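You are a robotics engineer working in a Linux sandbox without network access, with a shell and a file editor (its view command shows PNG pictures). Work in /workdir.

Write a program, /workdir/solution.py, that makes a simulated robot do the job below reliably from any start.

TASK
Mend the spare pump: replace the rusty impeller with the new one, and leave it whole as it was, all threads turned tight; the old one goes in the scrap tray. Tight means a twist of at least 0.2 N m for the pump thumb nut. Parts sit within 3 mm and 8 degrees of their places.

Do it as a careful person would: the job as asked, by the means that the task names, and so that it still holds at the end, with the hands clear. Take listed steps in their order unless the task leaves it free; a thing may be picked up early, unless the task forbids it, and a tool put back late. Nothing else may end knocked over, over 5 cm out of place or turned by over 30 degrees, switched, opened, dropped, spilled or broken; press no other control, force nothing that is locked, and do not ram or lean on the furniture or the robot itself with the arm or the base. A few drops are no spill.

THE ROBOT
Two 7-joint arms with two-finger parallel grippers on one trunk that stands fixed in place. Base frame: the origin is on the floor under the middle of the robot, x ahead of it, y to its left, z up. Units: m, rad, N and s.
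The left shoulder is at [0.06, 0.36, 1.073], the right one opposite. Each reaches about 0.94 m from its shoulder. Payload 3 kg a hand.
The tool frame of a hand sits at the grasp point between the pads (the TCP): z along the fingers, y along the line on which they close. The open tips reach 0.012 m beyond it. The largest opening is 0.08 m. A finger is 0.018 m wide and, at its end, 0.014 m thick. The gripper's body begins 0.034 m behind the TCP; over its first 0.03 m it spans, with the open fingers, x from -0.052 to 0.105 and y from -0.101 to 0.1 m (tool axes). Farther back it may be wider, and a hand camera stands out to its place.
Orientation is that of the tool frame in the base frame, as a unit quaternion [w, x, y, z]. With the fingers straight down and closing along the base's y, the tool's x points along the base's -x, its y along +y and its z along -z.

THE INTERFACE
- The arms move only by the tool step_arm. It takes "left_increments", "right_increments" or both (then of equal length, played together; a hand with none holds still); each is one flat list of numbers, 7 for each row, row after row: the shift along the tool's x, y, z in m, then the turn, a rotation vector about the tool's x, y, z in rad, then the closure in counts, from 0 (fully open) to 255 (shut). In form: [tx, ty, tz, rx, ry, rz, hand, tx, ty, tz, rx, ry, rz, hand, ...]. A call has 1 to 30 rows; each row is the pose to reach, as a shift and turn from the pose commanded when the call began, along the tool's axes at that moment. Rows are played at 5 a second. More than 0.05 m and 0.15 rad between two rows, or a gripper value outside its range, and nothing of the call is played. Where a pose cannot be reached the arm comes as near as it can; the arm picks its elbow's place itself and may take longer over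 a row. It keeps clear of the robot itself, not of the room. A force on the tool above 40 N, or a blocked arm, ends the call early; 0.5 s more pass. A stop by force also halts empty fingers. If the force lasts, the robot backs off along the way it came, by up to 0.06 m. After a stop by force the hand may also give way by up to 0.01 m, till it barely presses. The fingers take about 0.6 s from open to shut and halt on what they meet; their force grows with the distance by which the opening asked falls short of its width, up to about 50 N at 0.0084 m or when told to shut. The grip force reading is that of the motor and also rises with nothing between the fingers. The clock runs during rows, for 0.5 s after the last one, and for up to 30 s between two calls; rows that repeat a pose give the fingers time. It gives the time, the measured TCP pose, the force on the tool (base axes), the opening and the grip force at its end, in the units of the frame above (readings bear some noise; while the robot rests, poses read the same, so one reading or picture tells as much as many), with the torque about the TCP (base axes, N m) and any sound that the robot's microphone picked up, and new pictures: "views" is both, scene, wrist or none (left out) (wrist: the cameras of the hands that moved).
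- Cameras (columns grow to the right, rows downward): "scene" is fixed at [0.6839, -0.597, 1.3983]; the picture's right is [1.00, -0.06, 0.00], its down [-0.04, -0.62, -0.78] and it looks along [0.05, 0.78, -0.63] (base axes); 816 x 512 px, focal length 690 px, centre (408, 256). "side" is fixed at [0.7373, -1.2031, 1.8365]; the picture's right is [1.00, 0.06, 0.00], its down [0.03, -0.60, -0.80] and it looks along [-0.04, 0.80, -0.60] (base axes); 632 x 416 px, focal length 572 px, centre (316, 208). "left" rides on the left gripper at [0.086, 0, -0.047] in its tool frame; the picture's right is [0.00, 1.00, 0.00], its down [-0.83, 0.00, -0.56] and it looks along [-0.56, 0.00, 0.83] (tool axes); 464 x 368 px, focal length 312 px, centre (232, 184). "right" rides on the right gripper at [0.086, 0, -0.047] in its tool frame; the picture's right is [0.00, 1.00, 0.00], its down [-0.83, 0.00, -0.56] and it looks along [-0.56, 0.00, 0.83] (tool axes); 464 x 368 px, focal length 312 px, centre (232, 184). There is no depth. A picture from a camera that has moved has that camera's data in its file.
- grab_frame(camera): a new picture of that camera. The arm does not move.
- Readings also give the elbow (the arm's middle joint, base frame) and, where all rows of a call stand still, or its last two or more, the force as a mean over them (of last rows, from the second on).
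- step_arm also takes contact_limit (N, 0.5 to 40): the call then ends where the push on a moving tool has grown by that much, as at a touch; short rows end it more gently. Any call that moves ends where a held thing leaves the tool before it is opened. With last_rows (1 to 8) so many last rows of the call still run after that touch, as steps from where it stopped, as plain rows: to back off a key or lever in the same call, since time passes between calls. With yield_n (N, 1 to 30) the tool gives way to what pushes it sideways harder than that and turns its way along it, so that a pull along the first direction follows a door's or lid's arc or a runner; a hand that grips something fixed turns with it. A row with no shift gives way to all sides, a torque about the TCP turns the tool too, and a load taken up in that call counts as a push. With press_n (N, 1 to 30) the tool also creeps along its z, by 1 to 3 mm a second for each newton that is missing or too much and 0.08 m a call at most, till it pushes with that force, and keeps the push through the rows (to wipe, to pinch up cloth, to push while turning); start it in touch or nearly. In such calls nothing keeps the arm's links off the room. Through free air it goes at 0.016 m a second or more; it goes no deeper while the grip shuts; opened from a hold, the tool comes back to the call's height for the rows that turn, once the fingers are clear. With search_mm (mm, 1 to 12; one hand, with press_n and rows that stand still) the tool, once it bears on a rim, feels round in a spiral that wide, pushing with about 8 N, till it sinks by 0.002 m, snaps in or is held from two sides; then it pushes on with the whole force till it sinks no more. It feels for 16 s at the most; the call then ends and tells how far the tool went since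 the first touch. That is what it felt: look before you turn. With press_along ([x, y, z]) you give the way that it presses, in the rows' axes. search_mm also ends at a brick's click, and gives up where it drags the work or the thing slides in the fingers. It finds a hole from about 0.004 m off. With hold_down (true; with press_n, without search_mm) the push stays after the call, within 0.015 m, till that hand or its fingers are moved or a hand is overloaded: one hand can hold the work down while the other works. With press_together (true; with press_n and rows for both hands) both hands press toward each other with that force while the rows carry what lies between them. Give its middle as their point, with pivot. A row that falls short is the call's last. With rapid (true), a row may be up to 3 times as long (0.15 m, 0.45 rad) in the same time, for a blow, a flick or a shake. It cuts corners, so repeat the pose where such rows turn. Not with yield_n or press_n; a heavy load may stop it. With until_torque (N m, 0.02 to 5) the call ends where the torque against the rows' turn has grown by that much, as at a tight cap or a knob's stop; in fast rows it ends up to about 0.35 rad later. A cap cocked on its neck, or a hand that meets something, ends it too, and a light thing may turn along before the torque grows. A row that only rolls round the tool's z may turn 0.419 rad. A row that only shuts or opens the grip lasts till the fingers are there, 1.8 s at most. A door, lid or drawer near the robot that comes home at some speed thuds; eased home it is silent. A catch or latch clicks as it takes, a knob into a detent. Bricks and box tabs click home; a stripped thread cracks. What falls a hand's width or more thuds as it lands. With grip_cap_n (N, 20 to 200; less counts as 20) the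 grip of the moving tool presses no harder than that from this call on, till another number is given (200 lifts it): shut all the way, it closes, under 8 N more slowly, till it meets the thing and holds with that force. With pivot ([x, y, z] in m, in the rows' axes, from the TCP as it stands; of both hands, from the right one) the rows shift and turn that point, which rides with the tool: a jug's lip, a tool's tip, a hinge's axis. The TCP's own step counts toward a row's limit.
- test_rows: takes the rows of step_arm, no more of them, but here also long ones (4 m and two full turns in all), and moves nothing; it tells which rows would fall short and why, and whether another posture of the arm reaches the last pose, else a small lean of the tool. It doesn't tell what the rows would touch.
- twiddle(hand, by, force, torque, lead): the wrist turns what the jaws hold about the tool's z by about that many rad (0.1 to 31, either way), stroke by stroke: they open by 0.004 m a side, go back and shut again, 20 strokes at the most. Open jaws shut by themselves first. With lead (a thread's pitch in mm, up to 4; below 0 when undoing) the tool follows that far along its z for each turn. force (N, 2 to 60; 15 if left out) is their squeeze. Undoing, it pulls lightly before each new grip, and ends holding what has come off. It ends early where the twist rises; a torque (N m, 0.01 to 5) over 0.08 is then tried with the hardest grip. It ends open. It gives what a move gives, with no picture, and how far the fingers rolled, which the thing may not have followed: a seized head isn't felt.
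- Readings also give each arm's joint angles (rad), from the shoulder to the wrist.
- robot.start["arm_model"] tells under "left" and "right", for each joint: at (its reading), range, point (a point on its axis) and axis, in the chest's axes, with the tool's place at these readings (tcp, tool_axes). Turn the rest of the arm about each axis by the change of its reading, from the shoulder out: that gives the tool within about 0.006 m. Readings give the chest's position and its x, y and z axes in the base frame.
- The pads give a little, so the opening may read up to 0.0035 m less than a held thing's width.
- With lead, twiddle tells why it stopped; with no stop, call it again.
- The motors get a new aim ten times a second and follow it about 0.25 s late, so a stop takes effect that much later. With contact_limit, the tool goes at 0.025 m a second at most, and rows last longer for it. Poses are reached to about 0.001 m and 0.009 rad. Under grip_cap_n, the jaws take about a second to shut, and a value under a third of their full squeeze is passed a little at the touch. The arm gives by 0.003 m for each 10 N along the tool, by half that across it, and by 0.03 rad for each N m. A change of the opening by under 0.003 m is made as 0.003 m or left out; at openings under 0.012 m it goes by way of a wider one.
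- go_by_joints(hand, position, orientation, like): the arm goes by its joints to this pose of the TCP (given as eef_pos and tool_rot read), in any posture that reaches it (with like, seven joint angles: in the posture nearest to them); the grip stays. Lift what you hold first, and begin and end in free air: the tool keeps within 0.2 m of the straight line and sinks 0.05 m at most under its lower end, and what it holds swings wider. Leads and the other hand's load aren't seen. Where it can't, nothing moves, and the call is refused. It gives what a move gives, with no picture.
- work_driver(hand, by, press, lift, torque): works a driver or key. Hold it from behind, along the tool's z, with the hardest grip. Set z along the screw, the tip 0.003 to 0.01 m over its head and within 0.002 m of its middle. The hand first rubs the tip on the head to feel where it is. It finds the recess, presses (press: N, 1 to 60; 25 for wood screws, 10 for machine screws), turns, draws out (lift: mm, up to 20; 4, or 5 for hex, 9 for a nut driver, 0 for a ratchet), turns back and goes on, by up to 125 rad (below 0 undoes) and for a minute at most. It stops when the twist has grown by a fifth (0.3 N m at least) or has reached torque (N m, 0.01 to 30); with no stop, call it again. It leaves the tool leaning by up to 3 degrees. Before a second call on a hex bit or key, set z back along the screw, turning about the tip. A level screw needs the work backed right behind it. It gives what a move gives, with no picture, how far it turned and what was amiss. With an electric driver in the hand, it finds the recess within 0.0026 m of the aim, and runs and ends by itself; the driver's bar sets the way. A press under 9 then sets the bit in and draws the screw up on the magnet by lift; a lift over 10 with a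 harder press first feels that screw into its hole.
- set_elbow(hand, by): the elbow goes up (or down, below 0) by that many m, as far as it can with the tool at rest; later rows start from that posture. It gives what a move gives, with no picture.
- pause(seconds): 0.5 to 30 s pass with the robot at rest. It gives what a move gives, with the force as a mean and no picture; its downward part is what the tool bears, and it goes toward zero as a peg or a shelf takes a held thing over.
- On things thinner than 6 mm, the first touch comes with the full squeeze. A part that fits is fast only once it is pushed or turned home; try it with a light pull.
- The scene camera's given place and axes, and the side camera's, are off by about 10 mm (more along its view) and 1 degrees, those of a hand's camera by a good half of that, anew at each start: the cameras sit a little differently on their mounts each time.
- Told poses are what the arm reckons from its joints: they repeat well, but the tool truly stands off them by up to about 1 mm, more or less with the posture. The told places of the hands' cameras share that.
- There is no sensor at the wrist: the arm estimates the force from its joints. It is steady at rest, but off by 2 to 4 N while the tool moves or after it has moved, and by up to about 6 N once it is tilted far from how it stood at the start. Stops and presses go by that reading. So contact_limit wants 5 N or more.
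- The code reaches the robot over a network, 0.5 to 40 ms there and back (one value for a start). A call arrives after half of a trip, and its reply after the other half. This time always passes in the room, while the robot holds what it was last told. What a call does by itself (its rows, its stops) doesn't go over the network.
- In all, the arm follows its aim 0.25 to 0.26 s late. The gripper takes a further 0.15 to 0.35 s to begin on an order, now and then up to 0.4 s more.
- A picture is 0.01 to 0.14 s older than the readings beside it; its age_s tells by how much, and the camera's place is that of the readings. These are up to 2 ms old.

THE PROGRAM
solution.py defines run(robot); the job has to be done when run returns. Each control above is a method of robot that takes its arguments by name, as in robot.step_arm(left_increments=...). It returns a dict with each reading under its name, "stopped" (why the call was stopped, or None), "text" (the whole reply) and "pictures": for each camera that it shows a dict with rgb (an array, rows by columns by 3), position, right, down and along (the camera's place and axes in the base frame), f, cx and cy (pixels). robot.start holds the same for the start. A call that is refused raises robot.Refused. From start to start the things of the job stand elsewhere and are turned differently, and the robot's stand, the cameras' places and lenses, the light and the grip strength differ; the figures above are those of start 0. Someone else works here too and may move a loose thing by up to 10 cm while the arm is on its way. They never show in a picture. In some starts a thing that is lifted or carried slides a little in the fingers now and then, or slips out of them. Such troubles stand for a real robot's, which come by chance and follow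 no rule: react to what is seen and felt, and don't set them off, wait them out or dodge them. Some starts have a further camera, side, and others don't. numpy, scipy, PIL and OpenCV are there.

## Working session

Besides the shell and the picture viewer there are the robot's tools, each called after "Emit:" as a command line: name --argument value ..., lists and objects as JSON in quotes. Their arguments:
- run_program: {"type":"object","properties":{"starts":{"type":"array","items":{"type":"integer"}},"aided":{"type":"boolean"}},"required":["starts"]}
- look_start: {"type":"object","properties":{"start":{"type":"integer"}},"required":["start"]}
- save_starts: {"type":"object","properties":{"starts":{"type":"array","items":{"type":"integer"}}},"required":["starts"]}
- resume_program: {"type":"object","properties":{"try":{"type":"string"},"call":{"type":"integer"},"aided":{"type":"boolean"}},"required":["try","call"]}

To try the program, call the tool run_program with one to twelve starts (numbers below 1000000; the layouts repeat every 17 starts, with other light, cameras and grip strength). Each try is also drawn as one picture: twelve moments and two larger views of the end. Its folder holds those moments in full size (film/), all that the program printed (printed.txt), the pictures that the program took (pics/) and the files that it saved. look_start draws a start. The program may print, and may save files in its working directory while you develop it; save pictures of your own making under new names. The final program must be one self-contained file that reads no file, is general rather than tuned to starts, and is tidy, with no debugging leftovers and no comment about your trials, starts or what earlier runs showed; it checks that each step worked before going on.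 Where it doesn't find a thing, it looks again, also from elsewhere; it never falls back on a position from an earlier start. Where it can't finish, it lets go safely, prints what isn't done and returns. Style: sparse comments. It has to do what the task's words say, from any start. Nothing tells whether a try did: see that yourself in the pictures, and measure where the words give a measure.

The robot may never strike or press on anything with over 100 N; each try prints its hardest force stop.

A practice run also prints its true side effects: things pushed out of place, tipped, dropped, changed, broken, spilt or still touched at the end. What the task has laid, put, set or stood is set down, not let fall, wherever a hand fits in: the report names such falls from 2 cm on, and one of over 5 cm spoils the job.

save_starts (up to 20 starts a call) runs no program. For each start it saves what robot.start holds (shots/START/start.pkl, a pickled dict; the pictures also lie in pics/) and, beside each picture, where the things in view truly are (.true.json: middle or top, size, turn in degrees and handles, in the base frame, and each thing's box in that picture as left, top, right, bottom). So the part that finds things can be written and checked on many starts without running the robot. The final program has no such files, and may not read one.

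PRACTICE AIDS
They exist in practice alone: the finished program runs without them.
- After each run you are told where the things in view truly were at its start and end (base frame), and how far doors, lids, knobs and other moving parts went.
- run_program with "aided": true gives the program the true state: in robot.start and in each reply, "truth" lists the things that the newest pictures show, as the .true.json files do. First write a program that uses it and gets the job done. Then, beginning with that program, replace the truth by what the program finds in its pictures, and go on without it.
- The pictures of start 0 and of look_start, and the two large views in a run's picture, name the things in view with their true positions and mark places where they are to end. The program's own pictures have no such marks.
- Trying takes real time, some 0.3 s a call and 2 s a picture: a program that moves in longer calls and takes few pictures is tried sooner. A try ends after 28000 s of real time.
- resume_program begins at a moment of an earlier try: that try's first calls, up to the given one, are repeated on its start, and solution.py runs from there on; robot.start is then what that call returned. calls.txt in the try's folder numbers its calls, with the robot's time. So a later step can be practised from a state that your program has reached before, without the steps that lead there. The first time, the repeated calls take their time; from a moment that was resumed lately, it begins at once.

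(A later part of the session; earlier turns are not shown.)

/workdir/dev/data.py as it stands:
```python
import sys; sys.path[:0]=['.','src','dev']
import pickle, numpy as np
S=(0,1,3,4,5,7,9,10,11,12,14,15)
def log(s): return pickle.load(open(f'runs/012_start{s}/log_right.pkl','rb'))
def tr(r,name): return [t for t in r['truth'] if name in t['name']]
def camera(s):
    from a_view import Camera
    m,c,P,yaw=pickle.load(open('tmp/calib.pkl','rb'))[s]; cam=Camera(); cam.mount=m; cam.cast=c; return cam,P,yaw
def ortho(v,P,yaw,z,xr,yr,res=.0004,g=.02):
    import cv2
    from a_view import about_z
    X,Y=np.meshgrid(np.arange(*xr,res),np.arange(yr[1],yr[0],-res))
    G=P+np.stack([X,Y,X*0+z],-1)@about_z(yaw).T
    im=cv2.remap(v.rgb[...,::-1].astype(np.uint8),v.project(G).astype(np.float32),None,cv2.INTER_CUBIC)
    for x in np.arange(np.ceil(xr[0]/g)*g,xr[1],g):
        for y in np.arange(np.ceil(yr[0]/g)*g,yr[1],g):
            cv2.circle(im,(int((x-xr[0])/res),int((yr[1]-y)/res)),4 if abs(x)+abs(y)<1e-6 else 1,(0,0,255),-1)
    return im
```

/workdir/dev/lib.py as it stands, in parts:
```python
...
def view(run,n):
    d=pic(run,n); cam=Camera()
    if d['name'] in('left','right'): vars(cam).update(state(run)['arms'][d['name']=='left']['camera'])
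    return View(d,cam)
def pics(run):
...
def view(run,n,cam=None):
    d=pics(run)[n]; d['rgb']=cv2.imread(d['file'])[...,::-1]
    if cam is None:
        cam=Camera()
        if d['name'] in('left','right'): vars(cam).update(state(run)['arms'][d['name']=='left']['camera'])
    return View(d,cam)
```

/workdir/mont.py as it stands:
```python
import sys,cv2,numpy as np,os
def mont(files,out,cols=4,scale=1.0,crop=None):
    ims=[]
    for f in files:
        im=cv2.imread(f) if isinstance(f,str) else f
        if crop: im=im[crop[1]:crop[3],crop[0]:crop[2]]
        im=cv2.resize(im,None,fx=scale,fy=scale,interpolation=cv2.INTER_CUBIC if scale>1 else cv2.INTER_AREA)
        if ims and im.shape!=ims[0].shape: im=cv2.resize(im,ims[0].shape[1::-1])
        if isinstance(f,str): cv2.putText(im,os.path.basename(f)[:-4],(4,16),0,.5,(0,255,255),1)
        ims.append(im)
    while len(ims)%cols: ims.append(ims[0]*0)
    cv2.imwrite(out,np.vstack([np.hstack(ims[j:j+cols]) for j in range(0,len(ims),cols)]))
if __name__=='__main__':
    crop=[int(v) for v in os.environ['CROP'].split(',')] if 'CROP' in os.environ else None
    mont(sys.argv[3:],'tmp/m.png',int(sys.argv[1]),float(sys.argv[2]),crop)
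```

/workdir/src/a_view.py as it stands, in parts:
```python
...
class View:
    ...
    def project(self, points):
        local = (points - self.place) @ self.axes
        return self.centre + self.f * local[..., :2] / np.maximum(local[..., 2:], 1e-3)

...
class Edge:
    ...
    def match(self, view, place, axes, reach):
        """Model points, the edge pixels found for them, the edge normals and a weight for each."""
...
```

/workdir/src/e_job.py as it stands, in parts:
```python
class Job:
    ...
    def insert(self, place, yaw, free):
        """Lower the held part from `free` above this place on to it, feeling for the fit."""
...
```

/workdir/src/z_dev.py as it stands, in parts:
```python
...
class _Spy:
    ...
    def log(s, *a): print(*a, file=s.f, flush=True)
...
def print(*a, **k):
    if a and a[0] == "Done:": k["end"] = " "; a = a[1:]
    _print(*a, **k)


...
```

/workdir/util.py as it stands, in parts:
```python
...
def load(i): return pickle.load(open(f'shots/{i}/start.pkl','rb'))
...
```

Emit:
run_program --starts '[0,1,2,4,7,12,13,16]' --aided true

```text
start 0: the program ran to its end; ended at 506 s after 266 calls; force stops 0; side effects: sp nut on the floor; picture: runs/017_start0/film.png
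truly, at the start (base frame, m): new impeller middle [0.777, -0.11, 0.758], turned -174.0 degrees; clear pump cover middle [0.74, 0.047, 0.812], turned -45.0 degrees; pump thumb nut middle [0.773, 0.08, 0.809], turned -45.0 degrees; pump thumb nut middle [0.676, 0.054, 0.809], turned -45.0 degrees; pump thumb nut middle [0.747, -0.017, 0.809], turned -45.0 degrees; rusty impeller middle [0.732, 0.039, 0.791], turned -45.0 degrees; scrap top [0.566, 0.24, 0.744], turned -45.0 degrees; scrap tray middle [0.566, 0.24, 0.755], turned -45.0 degrees
truly, at the end (base frame, m): new impeller middle [0.854, -0.232, 0.758], turned -144.0 degrees; clear pump cover middle [0.652, -0.055, 0.777], turned -163.0 degrees; pump thumb nut middle [0.616, 0.109, 0.754], turned 100.0 degrees; pump thumb nut middle [0.68, -0.006, 0.748], turned 43.0 degrees; pump thumb nut middle [0.336, 0.113, 0.008], turned -32.0 degrees; rusty impeller middle [0.732, 0.039, 0.791], turned -45.0 degrees; scrap top [0.566, 0.24, 0.744], turned -45.0 degrees; steel top platen middle [1.004, -0.354, 0.77], turned -45.0 degrees; blue end cap middle [1.085, -0.251, 0.752], turned -45.0 degrees; orange core sleeve middle [1.068, -0.432, 0.792], turned -45.0 degrees; clear pressure barrel middle [1.167, -0.318, 0.806], turned -45.0 degrees
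0 lean -0.7 14.9 -0.702; lean -0.85 14.5 -0.852; lean -1.0 19.3 -1.005; lean -1.15 28.6 -1.148; lean -1.3 37.7 -1.299; lean 0.4 14.6 0.402; lean 0.5 14.7 0.502; lean 0.6 14.9 0.602; lean 0.75 28.8 0.75; lean 0.9 43.6 0.899; floor nut
n [ -5 -68   7] 3; n [-131  -32   14] 0; c [   9 -105   40] 32; r [ 0  0 51] 0; n [ 277 -106   17] 0;

start 1: the program ran to its end; ended at 502 s after 264 calls; force stops 0; side effects: sp nut on the floor; sp worn was dropped, not set down; picture: runs/017_start1/film.png
truly, at the start (base frame, m): new impeller middle [0.56, -0.119, 0.758], turned -129.0 degrees; clear pump cover middle [0.74, -0.095, 0.812], turned -45.0 degrees; pump thumb nut middle [0.773, -0.062, 0.809], turned -45.0 degrees; pump thumb nut middle [0.676, -0.088, 0.809], turned -45.0 degrees; pump thumb nut middle [0.747, -0.159, 0.809], turned -45.0 degrees; rusty impeller middle [0.732, -0.103, 0.791], turned -45.0 degrees; scrap top [0.566, 0.099, 0.744], turned -45.0 degrees; scrap tray middle [0.566, 0.099, 0.755], turned -45.0 degrees; leaflet middle [0.855, 0.139, 0.873], turned -46.0 degrees
truly, at the end (base frame, m): new impeller middle [0.669, -0.22, 0.767], turned 15.0 degrees; clear pump cover middle [0.63, -0.175, 0.76], turned -13.0 degrees; pump thumb nut middle [1.425, -0.653, 0.014], turned -1.0 degrees; pump thumb nut middle [0.497, 0.075, 0.753], turned 95.0 degrees; pump thumb nut middle [0.583, -0.228, 0.748], turned 36.0 degrees; rusty impeller middle [0.727, -0.286, 0.759], turned 24.0 degrees; scrap top [0.566, 0.099, 0.744], turned -45.0 degrees; scrap tray middle [0.566, 0.099, 0.755], turned -45.0 degrees; leaflet middle [0.855, 0.139, 0.873], turned -46.0 degrees; steel top platen middle [1.004, -0.495, 0.77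], turned -45.0 degrees; blue end cap middle [1.085, -0.393, 0.752], turned -45.0 degrees
0 lean -0.7 14.2 -0.701; lean -0.85 15.0 -0.845; lean -1.0 23.6 -0.992; lean -1.15 32.4 -1.146; lean -1.3 39.8 -1.3; lean 0.4 14.7 0.401; lean 0.5 14.9 0.499; lean 0.6 15.1 0.6; lean 0.75 28.6 0.743; lean 0.9 43.8 0.895; n [ -17 -192    7] 0; n [-293  -41   12] 90; floor nut
c [  2 -91  47] 32; r [ 125 -133   18] 132; n [  37 -128   26] 118;

start 2: the program ran to its end; ended at 382 s after 200 calls; force stops 0; side effects: none; picture: runs/017_start2/film.png
truly, at the start (base frame, m): new impeller middle [0.596, -0.216, 0.758], turned -163.0 degrees; clear pump cover middle [0.669, -0.095, 0.812], turned -45.0 degrees; pump thumb nut middle [0.702, -0.062, 0.809], turned -45.0 degrees; pump thumb nut middle [0.605, -0.088, 0.809], turned -45.0 degrees; pump thumb nut middle [0.676, -0.159, 0.809], turned -45.0 degrees; rusty impeller middle [0.661, -0.103, 0.791], turned -45.0 degrees; scrap top [0.495, 0.099, 0.744], turned -45.0 degrees; scrap tray middle [0.495, 0.099, 0.755], turned -45.0 degrees; leaflet middle [0.796, 0.118, 0.873], turned -44.0 degrees
truly, at the end (base frame, m): 
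0 n [-112 -120    7] 180; n [-25 -85   8] 0; n [ 39 128  14] 90; c [ 50 -24  71] 17; gone new

start 4: the program ran to its end; ended at 397 s after 220 calls; force stops 0; side effects: sp nut on the floor; sp nut on the floor; sp worn was dropped, not set down; picture: runs/017_start4/film.png
truly, at the start (base frame, m): new impeller middle [0.484, -0.047, 0.758], turned 18.0 degrees; clear pump cover middle [0.669, -0.024, 0.812], turned -45.0 degrees; pump thumb nut middle [0.702, 0.009, 0.809], turned -45.0 degrees; pump thumb nut middle [0.605, -0.017, 0.809], turned -45.0 degrees; pump thumb nut middle [0.676, -0.088, 0.809], turned -45.0 degrees; rusty impeller middle [0.661, -0.032, 0.791], turned -45.0 degrees; scrap top [0.495, 0.17, 0.744], turned -45.0 degrees; scrap tray middle [0.495, 0.17, 0.755], turned -45.0 degrees; leaflet middle [0.818, 0.146, 0.873], turned -51.0 degrees
truly, at the end (base frame, m): new impeller middle [0.573, -0.071, 0.759], turned 177.0 degrees; clear pump cover middle [0.594, -0.128, 0.763], turned -40.0 degrees; pump thumb nut middle [-0.622, 1.404, 0.011], turned 3.0 degrees; pump thumb nut middle [0.745, -1.893, 0.014], turned -65.0 degrees; pump thumb nut middle [0.549, -0.183, 0.747], turned -22.0 degrees; rusty impeller middle [0.52, -0.069, 0.759], turned -176.0 degrees; scrap top [0.495, 0.17, 0.744], turned -45.0 degrees; leaflet middle [0.818, 0.146, 0.873], turned -51.0 degrees; scrap tray middle [0.495, 0.17, 0.755], turned -45.0 degrees
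0 n [  27 -184    7] 180; floor nut
n [ 27 -23  70] 0; c [   8 -101   46] 28; r [ -61 -108   19] 132; n [-34 -90  19] 134;

start 7: the program ran to its end; ended at 374 s after 199 calls; force stops 0; side effects: sp nut on the floor; picture: runs/017_start7/film.png
truly, at the start (base frame, m): new impeller middle [0.794, -0.301, 0.758], turned 132.0 degrees; clear pump cover middle [0.704, -0.13, 0.812], turned -45.0 degrees; pump thumb nut middle [0.738, -0.097, 0.809], turned -45.0 degrees; pump thumb nut middle [0.64, -0.123, 0.809], turned -45.0 degrees; pump thumb nut middle [0.712, -0.194, 0.809], turned -45.0 degrees; rusty impeller middle [0.697, -0.138, 0.791], turned -45.0 degrees; scrap top [0.53, 0.064, 0.744], turned -45.0 degrees; scrap tray middle [0.53, 0.064, 0.755], turned -45.0 degrees
truly, at the end (base frame, m): new impeller middle [0.545, -0.233, 0.759], turned 91.0 degrees; clear pump cover middle [0.723, -0.202, 0.81], turned -103.0 degrees; pump thumb nut middle [-0.206, -0.5, 0.014], turned -168.0 degrees; pump thumb nut middle [0.538, -0.119, 0.747], turned -79.0 degrees; pump thumb nut middle [0.669, -0.334, 0.747], turned -35.0 degrees; rusty impeller middle [0.696, -0.138, 0.791], turned -45.0 degrees; scrap top [0.53, 0.064, 0.744], turned -45.0 degrees; scrap tray middle [0.53, 0.064, 0.755], turned -45.0 degrees; leaflet middle [0.92, -0.036, 0.873], turned -49.0 degrees
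0 n [ 119 -159    6] 180; n [-125 -100    6] 180; floor nut
c [ 66 -28  67] 20; n [ -40 -175   18] 132;

start 12: the program ran to its end; ended at 383 s after 206 calls; force stops 0; side effects: none; picture: runs/017_start12/film.png
truly, at the start (base frame, m): new impeller middle [0.635, -0.277, 0.758], turned -123.0 degrees; clear pump cover middle [0.669, -0.095, 0.812], turned -45.0 degrees; pump thumb nut middle [0.702, -0.062, 0.809], turned -45.0 degrees; pump thumb nut middle [0.605, -0.088, 0.809], turned -45.0 degrees; pump thumb nut middle [0.676, -0.159, 0.809], turned -45.0 degrees; rusty impeller middle [0.661, -0.103, 0.791], turned -45.0 degrees; scrap top [0.495, 0.099, 0.744], turned -45.0 degrees; leaflet middle [0.847, 0.045, 0.873], turned -40.0 degrees; scrap tray middle [0.495, 0.099, 0.755], turned -45.0 degrees
truly, at the end (base frame, m): new impeller middle [0.642, -0.063, 0.81], turned -133.0 degrees; clear pump cover middle [0.687, -0.158, 0.809], turned -54.0 degrees; pump thumb nut middle [0.661, -0.03, 0.754], turned -130.0 degrees; pump thumb nut middle [0.517, -0.049, 0.754], turned 143.0 degrees; pump thumb nut middle [0.681, -0.191, 0.751], turned -120.0 degrees; rusty impeller middle [0.661, -0.103, 0.791], turned -45.0 degrees; scrap top [0.495, 0.099, 0.744], turned -45.0 degrees; leaflet middle [0.847, 0.045, 0.873], turned -40.0 degrees; scrap tray middle [0.495, 0.099, 0.755], turned -45.0 degrees
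0 n [ 77 -48  12] 36; n [-139  -63   15] 92; n [-50  52  15] 0; c [ 58 -21  70] 17; n [-41  15  71] 0;

start 13: the program ran to its end; ended at 382 s after 203 calls; force stops 0; side effects: none; picture: runs/017_start13/film.png
truly, at the start (base frame, m): new impeller middle [0.809, -0.192, 0.758], turned -71.0 degrees; clear pump cover middle [0.669, -0.024, 0.812], turned -45.0 degrees; pump thumb nut middle [0.702, 0.009, 0.809], turned -45.0 degrees; pump thumb nut middle [0.605, -0.017, 0.809], turned -45.0 degrees; pump thumb nut middle [0.676, -0.088, 0.809], turned -45.0 degrees; rusty impeller middle [0.661, -0.032, 0.791], turned -45.0 degrees; scrap top [0.495, 0.17, 0.744], turned -45.0 degrees; leaflet middle [0.729, 0.217, 0.873], turned -45.0 degrees; scrap tray middle [0.495, 0.17, 0.755], turned -45.0 degrees
truly, at the end (base frame, m): new impeller middle [0.573, -0.061, 0.762], turned 9.0 degrees; clear pump cover middle [0.707, -0.039, 0.82], turned -93.0 degrees; pump thumb nut middle [0.677, -0.049, 0.834], turned -11.0 degrees; pump thumb nut middle [0.456, -0.015, 0.747], turned -78.0 degrees; pump thumb nut middle [0.135, 0.1, 0.057], turned -156.0 degrees; rusty impeller middle [0.661, -0.032, 0.791], turned -45.0 degrees; scrap top [0.495, 0.17, 0.744], turned -45.0 degrees; leaflet middle [0.729, 0.217, 0.873], turned -45.0 degrees; scrap tray middle [0.495, 0.17, 0.755], turned -45.0 degrees
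0 floor nut
n [-157 -134    7] 180; n [  7 -35  76] 90; c [37 28 80] 20; n [-42 -83  22] 6;

start 16: the program ran to its end; ended at 354 s after 177 calls; force stops 0; side effects: sp impeller on the floor; sp nut on the floor; picture: runs/017_start16/film.png
truly, at the start (base frame, m): new impeller middle [0.813, -0.293, 0.758], turned -20.0 degrees; clear pump cover middle [0.704, -0.06, 0.812], turned -45.0 degrees; pump thumb nut middle [0.738, -0.026, 0.809], turned -45.0 degrees; pump thumb nut middle [0.64, -0.052, 0.809], turned -45.0 degrees; pump thumb nut middle [0.711, -0.123, 0.809], turned -45.0 degrees; rusty impeller middle [0.696, -0.067, 0.791], turned -45.0 degrees; scrap top [0.53, 0.134, 0.744], turned -45.0 degrees; scrap tray middle [0.53, 0.134, 0.755], turned -45.0 degrees
truly, at the end (base frame, m): new impeller middle [-0.892, -0.522, 0.019], turned -31.0 degrees; clear pump cover middle [0.674, -0.075, 0.826], turned -3.0 degrees; pump thumb nut middle [0.009, -1.069, 0.014], turned -126.0 degrees; pump thumb nut middle [0.61, -0.022, 0.754], turned -31.0 degrees; pump thumb nut middle [0.748, -0.203, 0.748], turned -41.0 degrees; rusty impeller middle [0.696, -0.067, 0.791], turned -45.0 degrees; scrap top [0.53, 0.134, 0.744], turned -45.0 degrees; leaflet middle [0.907, 0.071, 0.873], turned -48.0 degrees; scrap tray middle [0.53, 0.134, 0.755], turned -45.0 degrees
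0 n [132 -60   7] 0; Lost('the thumb nut 2 slipped from the fingers')
floor nut
c [-12 -22  84] 21; floor new
```

```bash
cd /workdir && cat > lg.sh <<'E'
#!/bin/bash
# lg.sh RUN FROM TO
awk -v a=$2 -v b=$3 '/^  [0-9]+ /{n=$1} n>=a && n<=b' runs/$1/log.txt | sed 's/in row \([0-9]*\) ([a-z]* hand): /r\1 /; s/the force on the tool changed.*/CONTACT/; s/contact_limit/cl/; s/grip_cap_n/g/; s/ step / /; s/  */ /g; s/\[ /[/g; s/ \]/]/g' | cut -c1-${4:-170}
E
chmod +x lg.sh; grep -n "left the tool" runs/01[67]_*/log.txt | cut -c1-60; n=$(grep "left the tool" runs/017_start16/log.txt | awk '{print $1}'); ./lg.sh 017_start16 $((n-2)) $((n+2)); grep -h "SLID" runs/016_*/log.txt | cut -c1-120; python3 - <<'E'
import sys; sys.path.insert(0,'dev')
from lib import *
for s in (11,15):
    L=log(s)
    for i,(n,k,r) in enumerate(L):
        if 'right_gripper_width' in r and r['right_gripper_width']<0.01 or 'left the' in (r.get('stopped') or ''):
            for n,k,r in L[i-4:i+2]:
                if 'right_eef_pos' in r: print(s,n,r['time_s'],len(k.get('right_increments',[]))//7,r['right_eef_pos'],r['right_gripper_width'],[(t['centre'],t['yaw'],t['tilt']) for t in tr(r,'new')],(r['stopped'] or '')[:150])
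            break
E
```

```text
runs/016_start0/log.txt:177:  140 t303.2 l step n13 [0.7195 
runs/016_start11/log.txt:435:  337 t615.3 r step n28 [ 0.489
runs/017_start16/log.txt:119:  107 t220.7 r step n30 [ 0.609
 105 t213.7 r n3 [0.6411 -0.0526 0.8303] e [-0.3 -0.6 -0.7] y218 l0.00 F [-2.7, 1.4, -1.5] w 0.0257 
 106 t215.2 r n5 [0.6417 -0.0527 0.8444] e [0.3 -0.7 -0.6] y218 l0.00 F [-0.3, 0.3, -1.1] w 0.0257 T[0.3 -0.3 -15.9] y137.0 t0 
 107 t220.7 r n30 [0.6091 -0.0188 0.843] e [6.5 -7.7 8.7] y-6 l-0.00 F [-1.1, 0.4, 0.3] w 0.0 T[0.9 -3.2 -96.5] y-31.0 t0 r26 the held thing left the tool
 108 t222.0 r n1 [0.609 -0.0188 0.8429] e [-0.1 0. -0.1] y31 l-0.00 F [-1.0, 0.6, -0.6] w 0.0498 
 109 t223.9 r n7 [0.6094 -0.0185 0.8926] e [0.3 0.3 -0.4] y31 l-0.00 F [-1.1, -0.3, -0.2] w 0.0498 
> unscrew thumb nut 3
= hold [ 0.2  0.  14.2] lean-0.015 [(0.62, [0.3, 0.1, 0.4]), (0.77, [-0.2, 0.2, 1.3]), (0.68, [-3.5, 0.6, 0.9]), (0.72, 
= hold [ 1.4 -0.  13.6] lean0.001 [(0.52, [0.1, -0.3, 0.6]), (0.85, [-1.2, 0.4, 1.8]), (0.85, [-4.7, 1.8, 1.7]), (0.88, 
= hold [-0.8 -0.  28.9] lean-0.039 [(0.3, [0.1, -0.3, 0.1]), (0.42, [0.5, -0.7, 1.1]), (0.4, [-2.3, 2.1, 1.0]), (0.26, [
= hold [ 0.8 -0.  15.4] lean0.023 [(0.67, [-0.1, -0.2, -0.0]), (0.7, [-0.9, -0.6, 0.3]), (0.77, [-4.4, -2.0, 0.1]), (0.7
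= hold [-1.  -0.  28.7] lean-0.036 [(0.23, [0.2, -0.2, 0.3]), (0.34, [0.6, -0.2, 1.7]), (0.34, [-3.2, -1.2, 1.8]), (0.2,
= hold [-1.5  0.  15.1] lean-0.036 [(0.73, [0.1, 0.3, 0.6]), (0.85, [-0.0, 0.2, 1.1]), (0.9, [-2.3, -1.2, 0.4]), (0.18, 
11 imp 19.7 0 [0.7531, -0.1266, 0.8996] 0.0607 [([0.754, -0.126, 0.758], -125.0, 0)] 
11 imp 21.6 0 [0.7536, -0.1269, 0.8298] 0.0607 [([0.754, -0.126, 0.758], -125.0, 0)] 
11 held 25.9 0 [0.7538, -0.1267, 0.773] 0.0182 [([0.754, -0.126, 0.758], -125.0, 0)] 
11 held 27.7 0 [0.7532, -0.1263, 0.8599] 0.0182 [([0.753, -0.125, 0.845], -125.0, 0)] 
11 held 31.1 0 [0.754, -0.126, 0.8597] 0.0 [([0.695, -0.162, 0.758], -100.0, 0)] 
11 down 35.2 0 [0.754, -0.126, 0.7643] 0.0 [([0.695, -0.162, 0.758], -100.0, 0)] 
15 imp 24.7 0 [0.7976, -0.3779, 0.8299] 0.0604 [([0.802, -0.383, 0.758], 111.0, 0)] 
15 held 29.4 0 [0.7978, -0.3782, 0.773] 0.0182 [([0.797, -0.379, 0.758], 112.0, 0)] 
15 held 31.1 0 [0.7975, -0.3779, 0.8596] 0.0182 [([0.797, -0.378, 0.844], 112.0, 0)] 
15 held 34.6 0 [0.7972, -0.3779, 0.8589] 0.0182 [([0.797, -0.378, 0.844], 112.0, 0)] 
15 down 37.7 0 [0.7983, -0.3786, 0.7883] 0.0 [([0.799, -0.385, 0.758], 106.0, 0)] stopped in row 3 (right hand): the force on the tool changed by as much as was asked; the commanded pose now lies on the row's line, as far along as t
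15 imp 39.9 0 [0.7983, -0.3777, 0.8601] 0.049 [([0.799, -0.385, 0.758], 106.0, 0)] 
```

```bash
cd /workdir && cat >> dev/lib.py <<'E'
def cases(key=None):
    out=[]
    for f in sorted(glob.glob('runs/017_*/cases.pkl')):
        C=pickle.load(open(f,'rb'))
        for i,c in enumerate(C):
            c['run']=run=f.split('/')[1]; c['before']=C[:i]; c['ns']=[n for n in pics(run) if c['calls'][0]<n<=c['calls'][1]]
            if key in(None,c['key']): out.append(c)
    return out
def grid(ims,cols,f='tmp/m.png'):
    ims=ims+[ims[0]*0]*(-len(ims)%cols)
    cv2.imwrite(f,np.vstack([np.hstack(ims[i:i+cols]) for i in range(0,len(ims),cols)]))
E
cat > dev/t23.py <<'E'
from lib import *
ims=[]
for c in cases('cover'):
    for n in c['ns'][3:6]:
        v=view(c['run'],n); im=v.rgb[...,::-1].astype(np.uint8)
        ims.append(cv2.getRectSubPix(im,(240,240),tuple(v.project(np.array(c['truth']['centre'])).tolist())))
grid(ims,6)
E
python3 dev/t23.py
```

```text
(no output)
```

View /workdir/tmp/m.png

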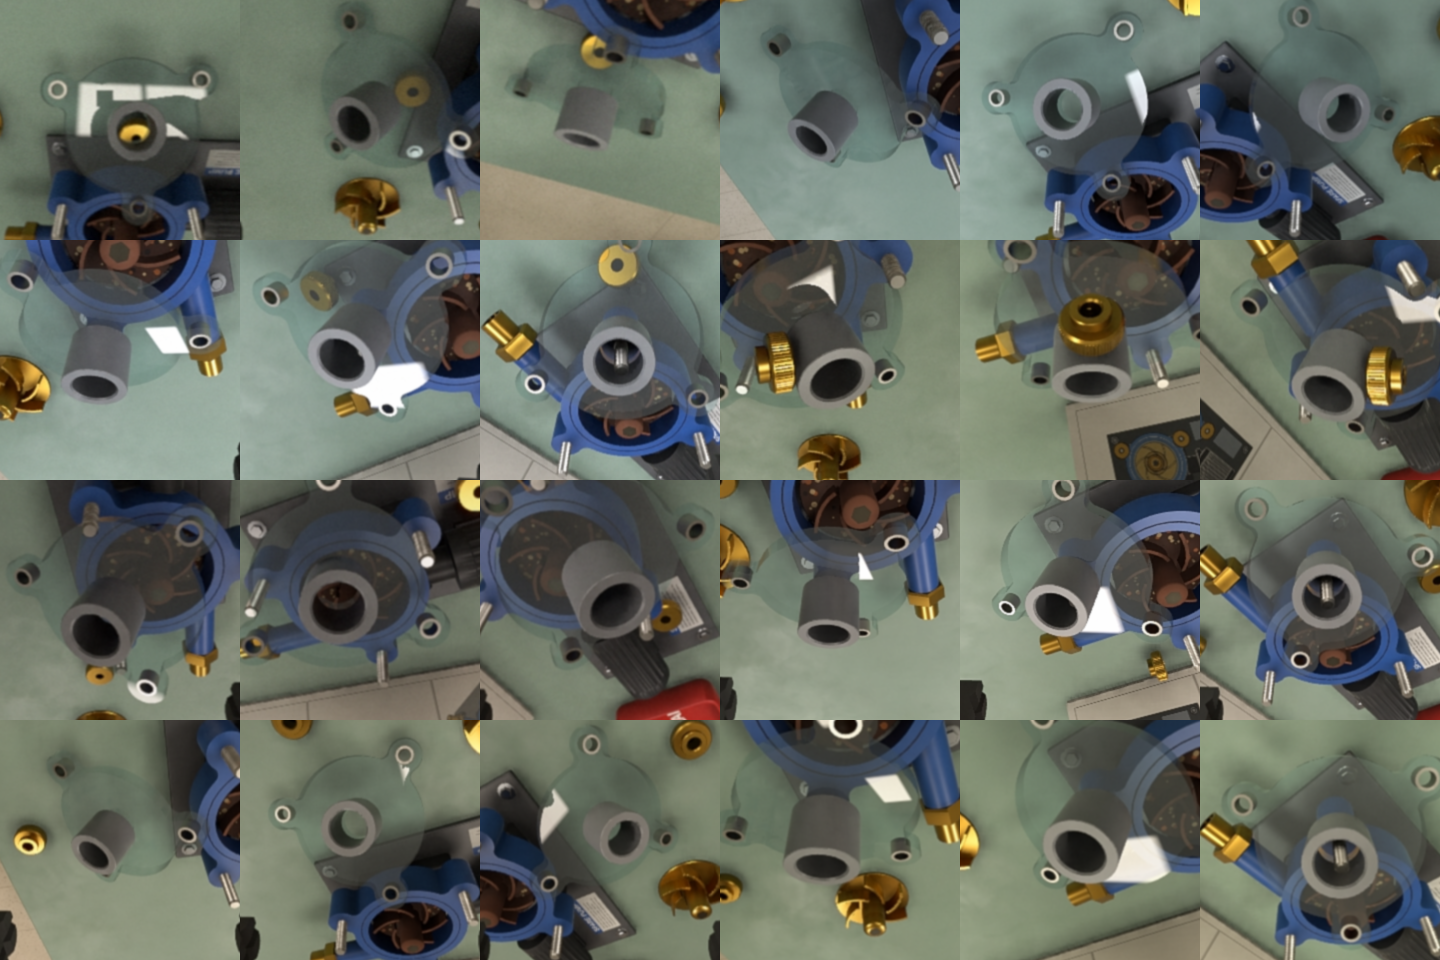

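```bash
cd /workdir && cat > dev/t23.py <<'E'
from lib import *
ims=[]
for c in cases('nut')+cases('rusty')+cases('new'):
    if c['truth']['tilt']<5 and c['truth']['centre'][2]<.75: continue
    for n in c['ns'][3:7]:
        v=view(c['run'],n); im=v.rgb[...,::-1].astype(np.uint8); h=80 if c['key']=='nut' else 150
        ims.append(cv2.resize(cv2.getRectSubPix(im,(h,h),tuple(v.project(np.array(c['truth']['centre'])).tolist())),(116,116),interpolation=cv2.INTER_CUBIC))
grid(ims,12)
E
python3 dev/t23.py
```

```text
(no output)
```

View /workdir/tmp/m.png

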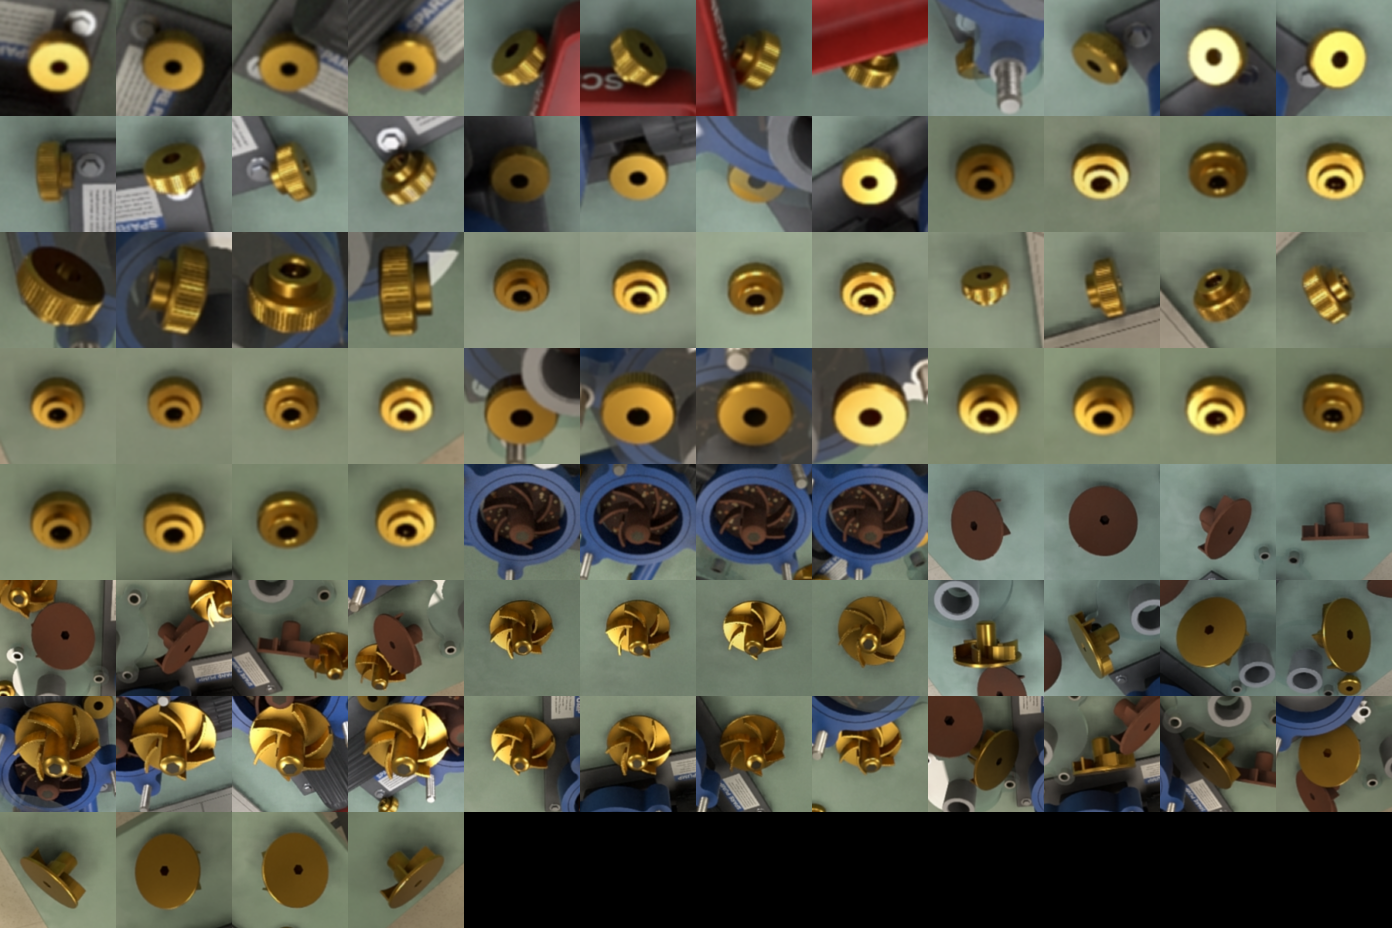

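```bash
cd /workdir && cat > dev/slides.py <<'E'
import re,glob,sys,numpy as np
for f in sorted(glob.glob(f'runs/{sys.argv[1]}_*/log.txt')):
    prev=None
    for l in open(f):
        m=re.match(r'\s+(\d+) t.* y(-?\d+) l.* w ([\d.]+) .*T\[(.*?)\] y(\S+) t(\d+)',l)
        if not m:
            if l.startswith('###') or 'grip' in l: prev=None
            continue
        T=np.array(m.group(4).split(),float); cur=(T,int(m.group(6)),(float(m.group(5))-int(m.group(2)))%360)
        if prev and (np.linalg.norm(T-prev[0])>2 or abs(cur[1]-prev[1])>1 or 3<abs(cur[2]-prev[2])<357): print(f.split('/')[1],m.group(1),prev,'->',cur)
        prev=cur
E
python3 dev/slides.py '01[67]' | sed 's/array//g' | awk '!/017/ || /T/' | head -20; grep -c search_mm runs/016_*/log.txt
```

```text
016_start0 140 (([ -0.4,  -0.4, -29.8]), 0, 270.0) -> (([ 11.9,   8.4, -80.6]), 0, 308.0)
016_start11 183 (([  0.3,  -0.5, -14.8]), 0, 306.0) -> (([  0.3,   0.4, -14.1]), 1, 313.0)
016_start11 337 (([ -0.3,   0.4, -15.3]), 0, 50.0) -> (([-23.6, -36.9, -74.5]), 180, 357.0)
016_start15 248 (([  0.4,   0.4, -30. ]), 0, 269.0) -> (([  0.2,   0.6, -30.3]), 2, 269.0)
016_start15 251 (([  0.2,   0. , -30.3]), 2, 269.0) -> (([  0.4,   0.9, -30. ]), 0, 269.0)
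runs/016_start0/log.txt:0
runs/016_start11/log.txt:0
runs/016_start15/log.txt:0
runs/016_start9/log.txt:1
```

```bash
cd /workdir && ./lg.sh 016_start11 182 186; ./lg.sh 016_start15 246 251; n=$(grep search_mm runs/016_start9/log.txt | awk '{print $1}'); ./lg.sh 016_start9 $((n-4)) $((n+1)); ./lg.sh 016_start9 104 105;./lg.sh 016_start15 69 70
```

```text
 182 t355.9 l n5 [0.6667 0.0435 0.8423] e [-0. -0.7 -0.9] y75 l0.00 F [0.9, 0.2, -2.6] w 0.026 T[0.3 -0.5 -14.8] y21.0 t0 
> put_aside thumb nut 3
 183 t359.7 l n16 [0.4277 0.0606 0.8046] e [-0.1 0.1 -0.9] y-22 l-0.00 F [0.3, 0.0, -2.4] w 0.0257 T[0.3 0.4 -14.1] y-69.0 t1 
 184 pic left
= hold [1.4 -0. 13.6] lean0.001 [(0.52, [0.1, -0.3, 0.6]), (0.85, [-1.2, 0.4, 1.8]), (0.85, [-4.7, 1.8, 1.7]), (0.88, [2.4, -1.1, 1.9]), (0.42, [3.5, -1.3, 1.5])] SLID
> set_down thumb nut 3
 185 t360.9 l n3 [0.4285 0.0603 0.7777] e [-0.6 0.4 -0.9] y-22 l-0.00 F [0.4, 0.0, -1.4] w 0.0257 T[0.5 -0.3 -14.2] y-69.0 t0 
 186 t363.4 l n12 cl=6 [0.4288 0.06 0.7546] e [-0.3 0.1 9.] y-22 l-0.00 F [1.7, 0.2, -0.2] w 0.0257 T[0.2 0. -14.1] y-69.0 t0 r10 CONTACT
 246 t442.2 r n7 [0.6962 -0.263 0.82] e [-0.4 -0.4 0.2] y15 l0.00 F [-1.5, -0.8, -2.0] w 0.0357 T[0.4 0.4 -30.] y-76.0 t0 
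> seat cover
 247 pic right
= hold [-1. -0. 28.7] lean-0.036 [(0.23, [0.2, -0.2, 0.3]), (0.34, [0.6, -0.2, 1.7]), (0.34, [-3.2, -1.2, 1.8]), (0.2, [2.8, 0.9, -0.4]), (0.12, [-0.1, 0.3, 1.9])] SLID
> insert cover
 248 t445.6 r n14 [0.6962 -0.0672 0.8613] e [-0.4 0.2 1.3] y46 l-0.04 F [-0.2, -1.5, -0.4] w 0.0357 T[0.2 0.6 -30.3] y-45.0 t2 
 249 pic right
= hold [-1. -0. 28.7] lean-0.036 [(0.28, [0.1, -0.1, -0.0]), (0.31, [0.1, -0.1, -0.3]), (0.3, [-2.7, -3.0, -0.2]), (0.31, [2.8, 2.7, -0.3]), (0.18, [-0.4, -0.7, 1.4])] 
 250 t446.8 r n3 [0.6962 -0.0676 0.8523] e [-0.4 -0.2 0.3] y46 l-0.04 F [-0.2, -2.1, 0.5] w 0.0357 T[0.2 0. -30.3] y-45.0 t2 
 251 t449.8 r n12 cl=6 [0.697 -0.0675 0.823] e [0.4 -0.1 6.] y46 l-0.04 F [-1.9, -2.0, -0.2] w 0.0357 T[0.4 0.9 -30.] y-45.0 t0 r12 CONTACT
 278 pic right
= hold [2.7 -0. 16.9] lean0.160 [(0.98, [-0.0, -0.1, 0.2]), (0.95, [-0.4, -0.6, 0.5]), (0.95, [-2.6, -3.5, 0.4]), (0.95, [2.0, 2.5, 0.5]), (0.95, [-0.3, -0.5, 4.4])] 
 279 t503.2 r n3 [0.8078 -0.0265 0.8402] e [-0.7 -0.3 -0.2] y53 l0.16 F [-1.1, 1.6, -1.1] w 0.0259 T[0.2 0.5 -17.7] y-34.0 t0 
 280 t504.5 r n6 cl=6 [0.809 -0.0259 0.8352] e [0.5 0.3 12.2] y53 l0.16 F [-1.8, 0.4, -0.3] w 0.0259 T[0. -0.1 -17.7] y-34.0 t0 r4 CONTACT
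 281 t505.6 r n5 cl=6 [0.8089 -0.0261 0.8344] e [0.4 0.1 11.4] y53 l0.16 F [-1.0, 0.6, -0.5] w 0.0259 T[0.1 0.1 -17.9] y-34.0 t0 r3 CONTACT
 282 t515.4 r n2 press_n=6 search_mm=4 [0.8082 -0.0265 0.8271] e [0. -0.2 -7.3] y53 l0.16 F [0.2, 1.3, 0.2] w 0.0259 T[-0.2 0.5 -17.6] y-34.0 t0 {'the right tool went sin
 283 t516.5 r n3 [0.8082 -0.0262 0.827] e [0. 0.3 0.8] y0 l0.17 F [-2.4, 4.1, 1.8] w 0.0259 
 104 t228.5 r n27 [0.5903 -0.0462 0.8049] e [-0.4 -0.1 -0.9] y30 l-0.00 F [0.7, 0.5, -0.3] w 0.0255 T[-0.3 0.2 -15.4] y-50.0 t0 
 105 pic right
= hold [-1.5 0. 15.1] lean-0.036 [(0.73, [0.1, 0.3, 0.6]), (0.85, [-0.0, 0.2, 1.1]), (0.9, [-2.3, -1.2, 0.4]), (0.18, [0.5, 0.1, 2.5]), (0.15, [1.1, 0.7, -2.1])] SLID
> set_down thumb nut 2
 69 t132.1 r n27 [0.5767 -0.1452 0.8052] e [0.3 0.1 -0.6] y22 l-0.00 F [0.7, -2.0, 0.4] w 0.0255 T[-0.7 0.2 -15.7] y-49.0 t0 
 70 pic right
= hold [0.8 -0. 15.4] lean0.023 [(0.67, [-0.1, -0.2, -0.0]), (0.7, [-0.9, -0.6, 0.3]), (0.77, [-4.4, -2.0, 0.1]), (0.7, [2.6, 0.9, 0.3]), (0.13, [-0.5, -0.5, 0.1])] SLID
> set_down thumb nut 1
```

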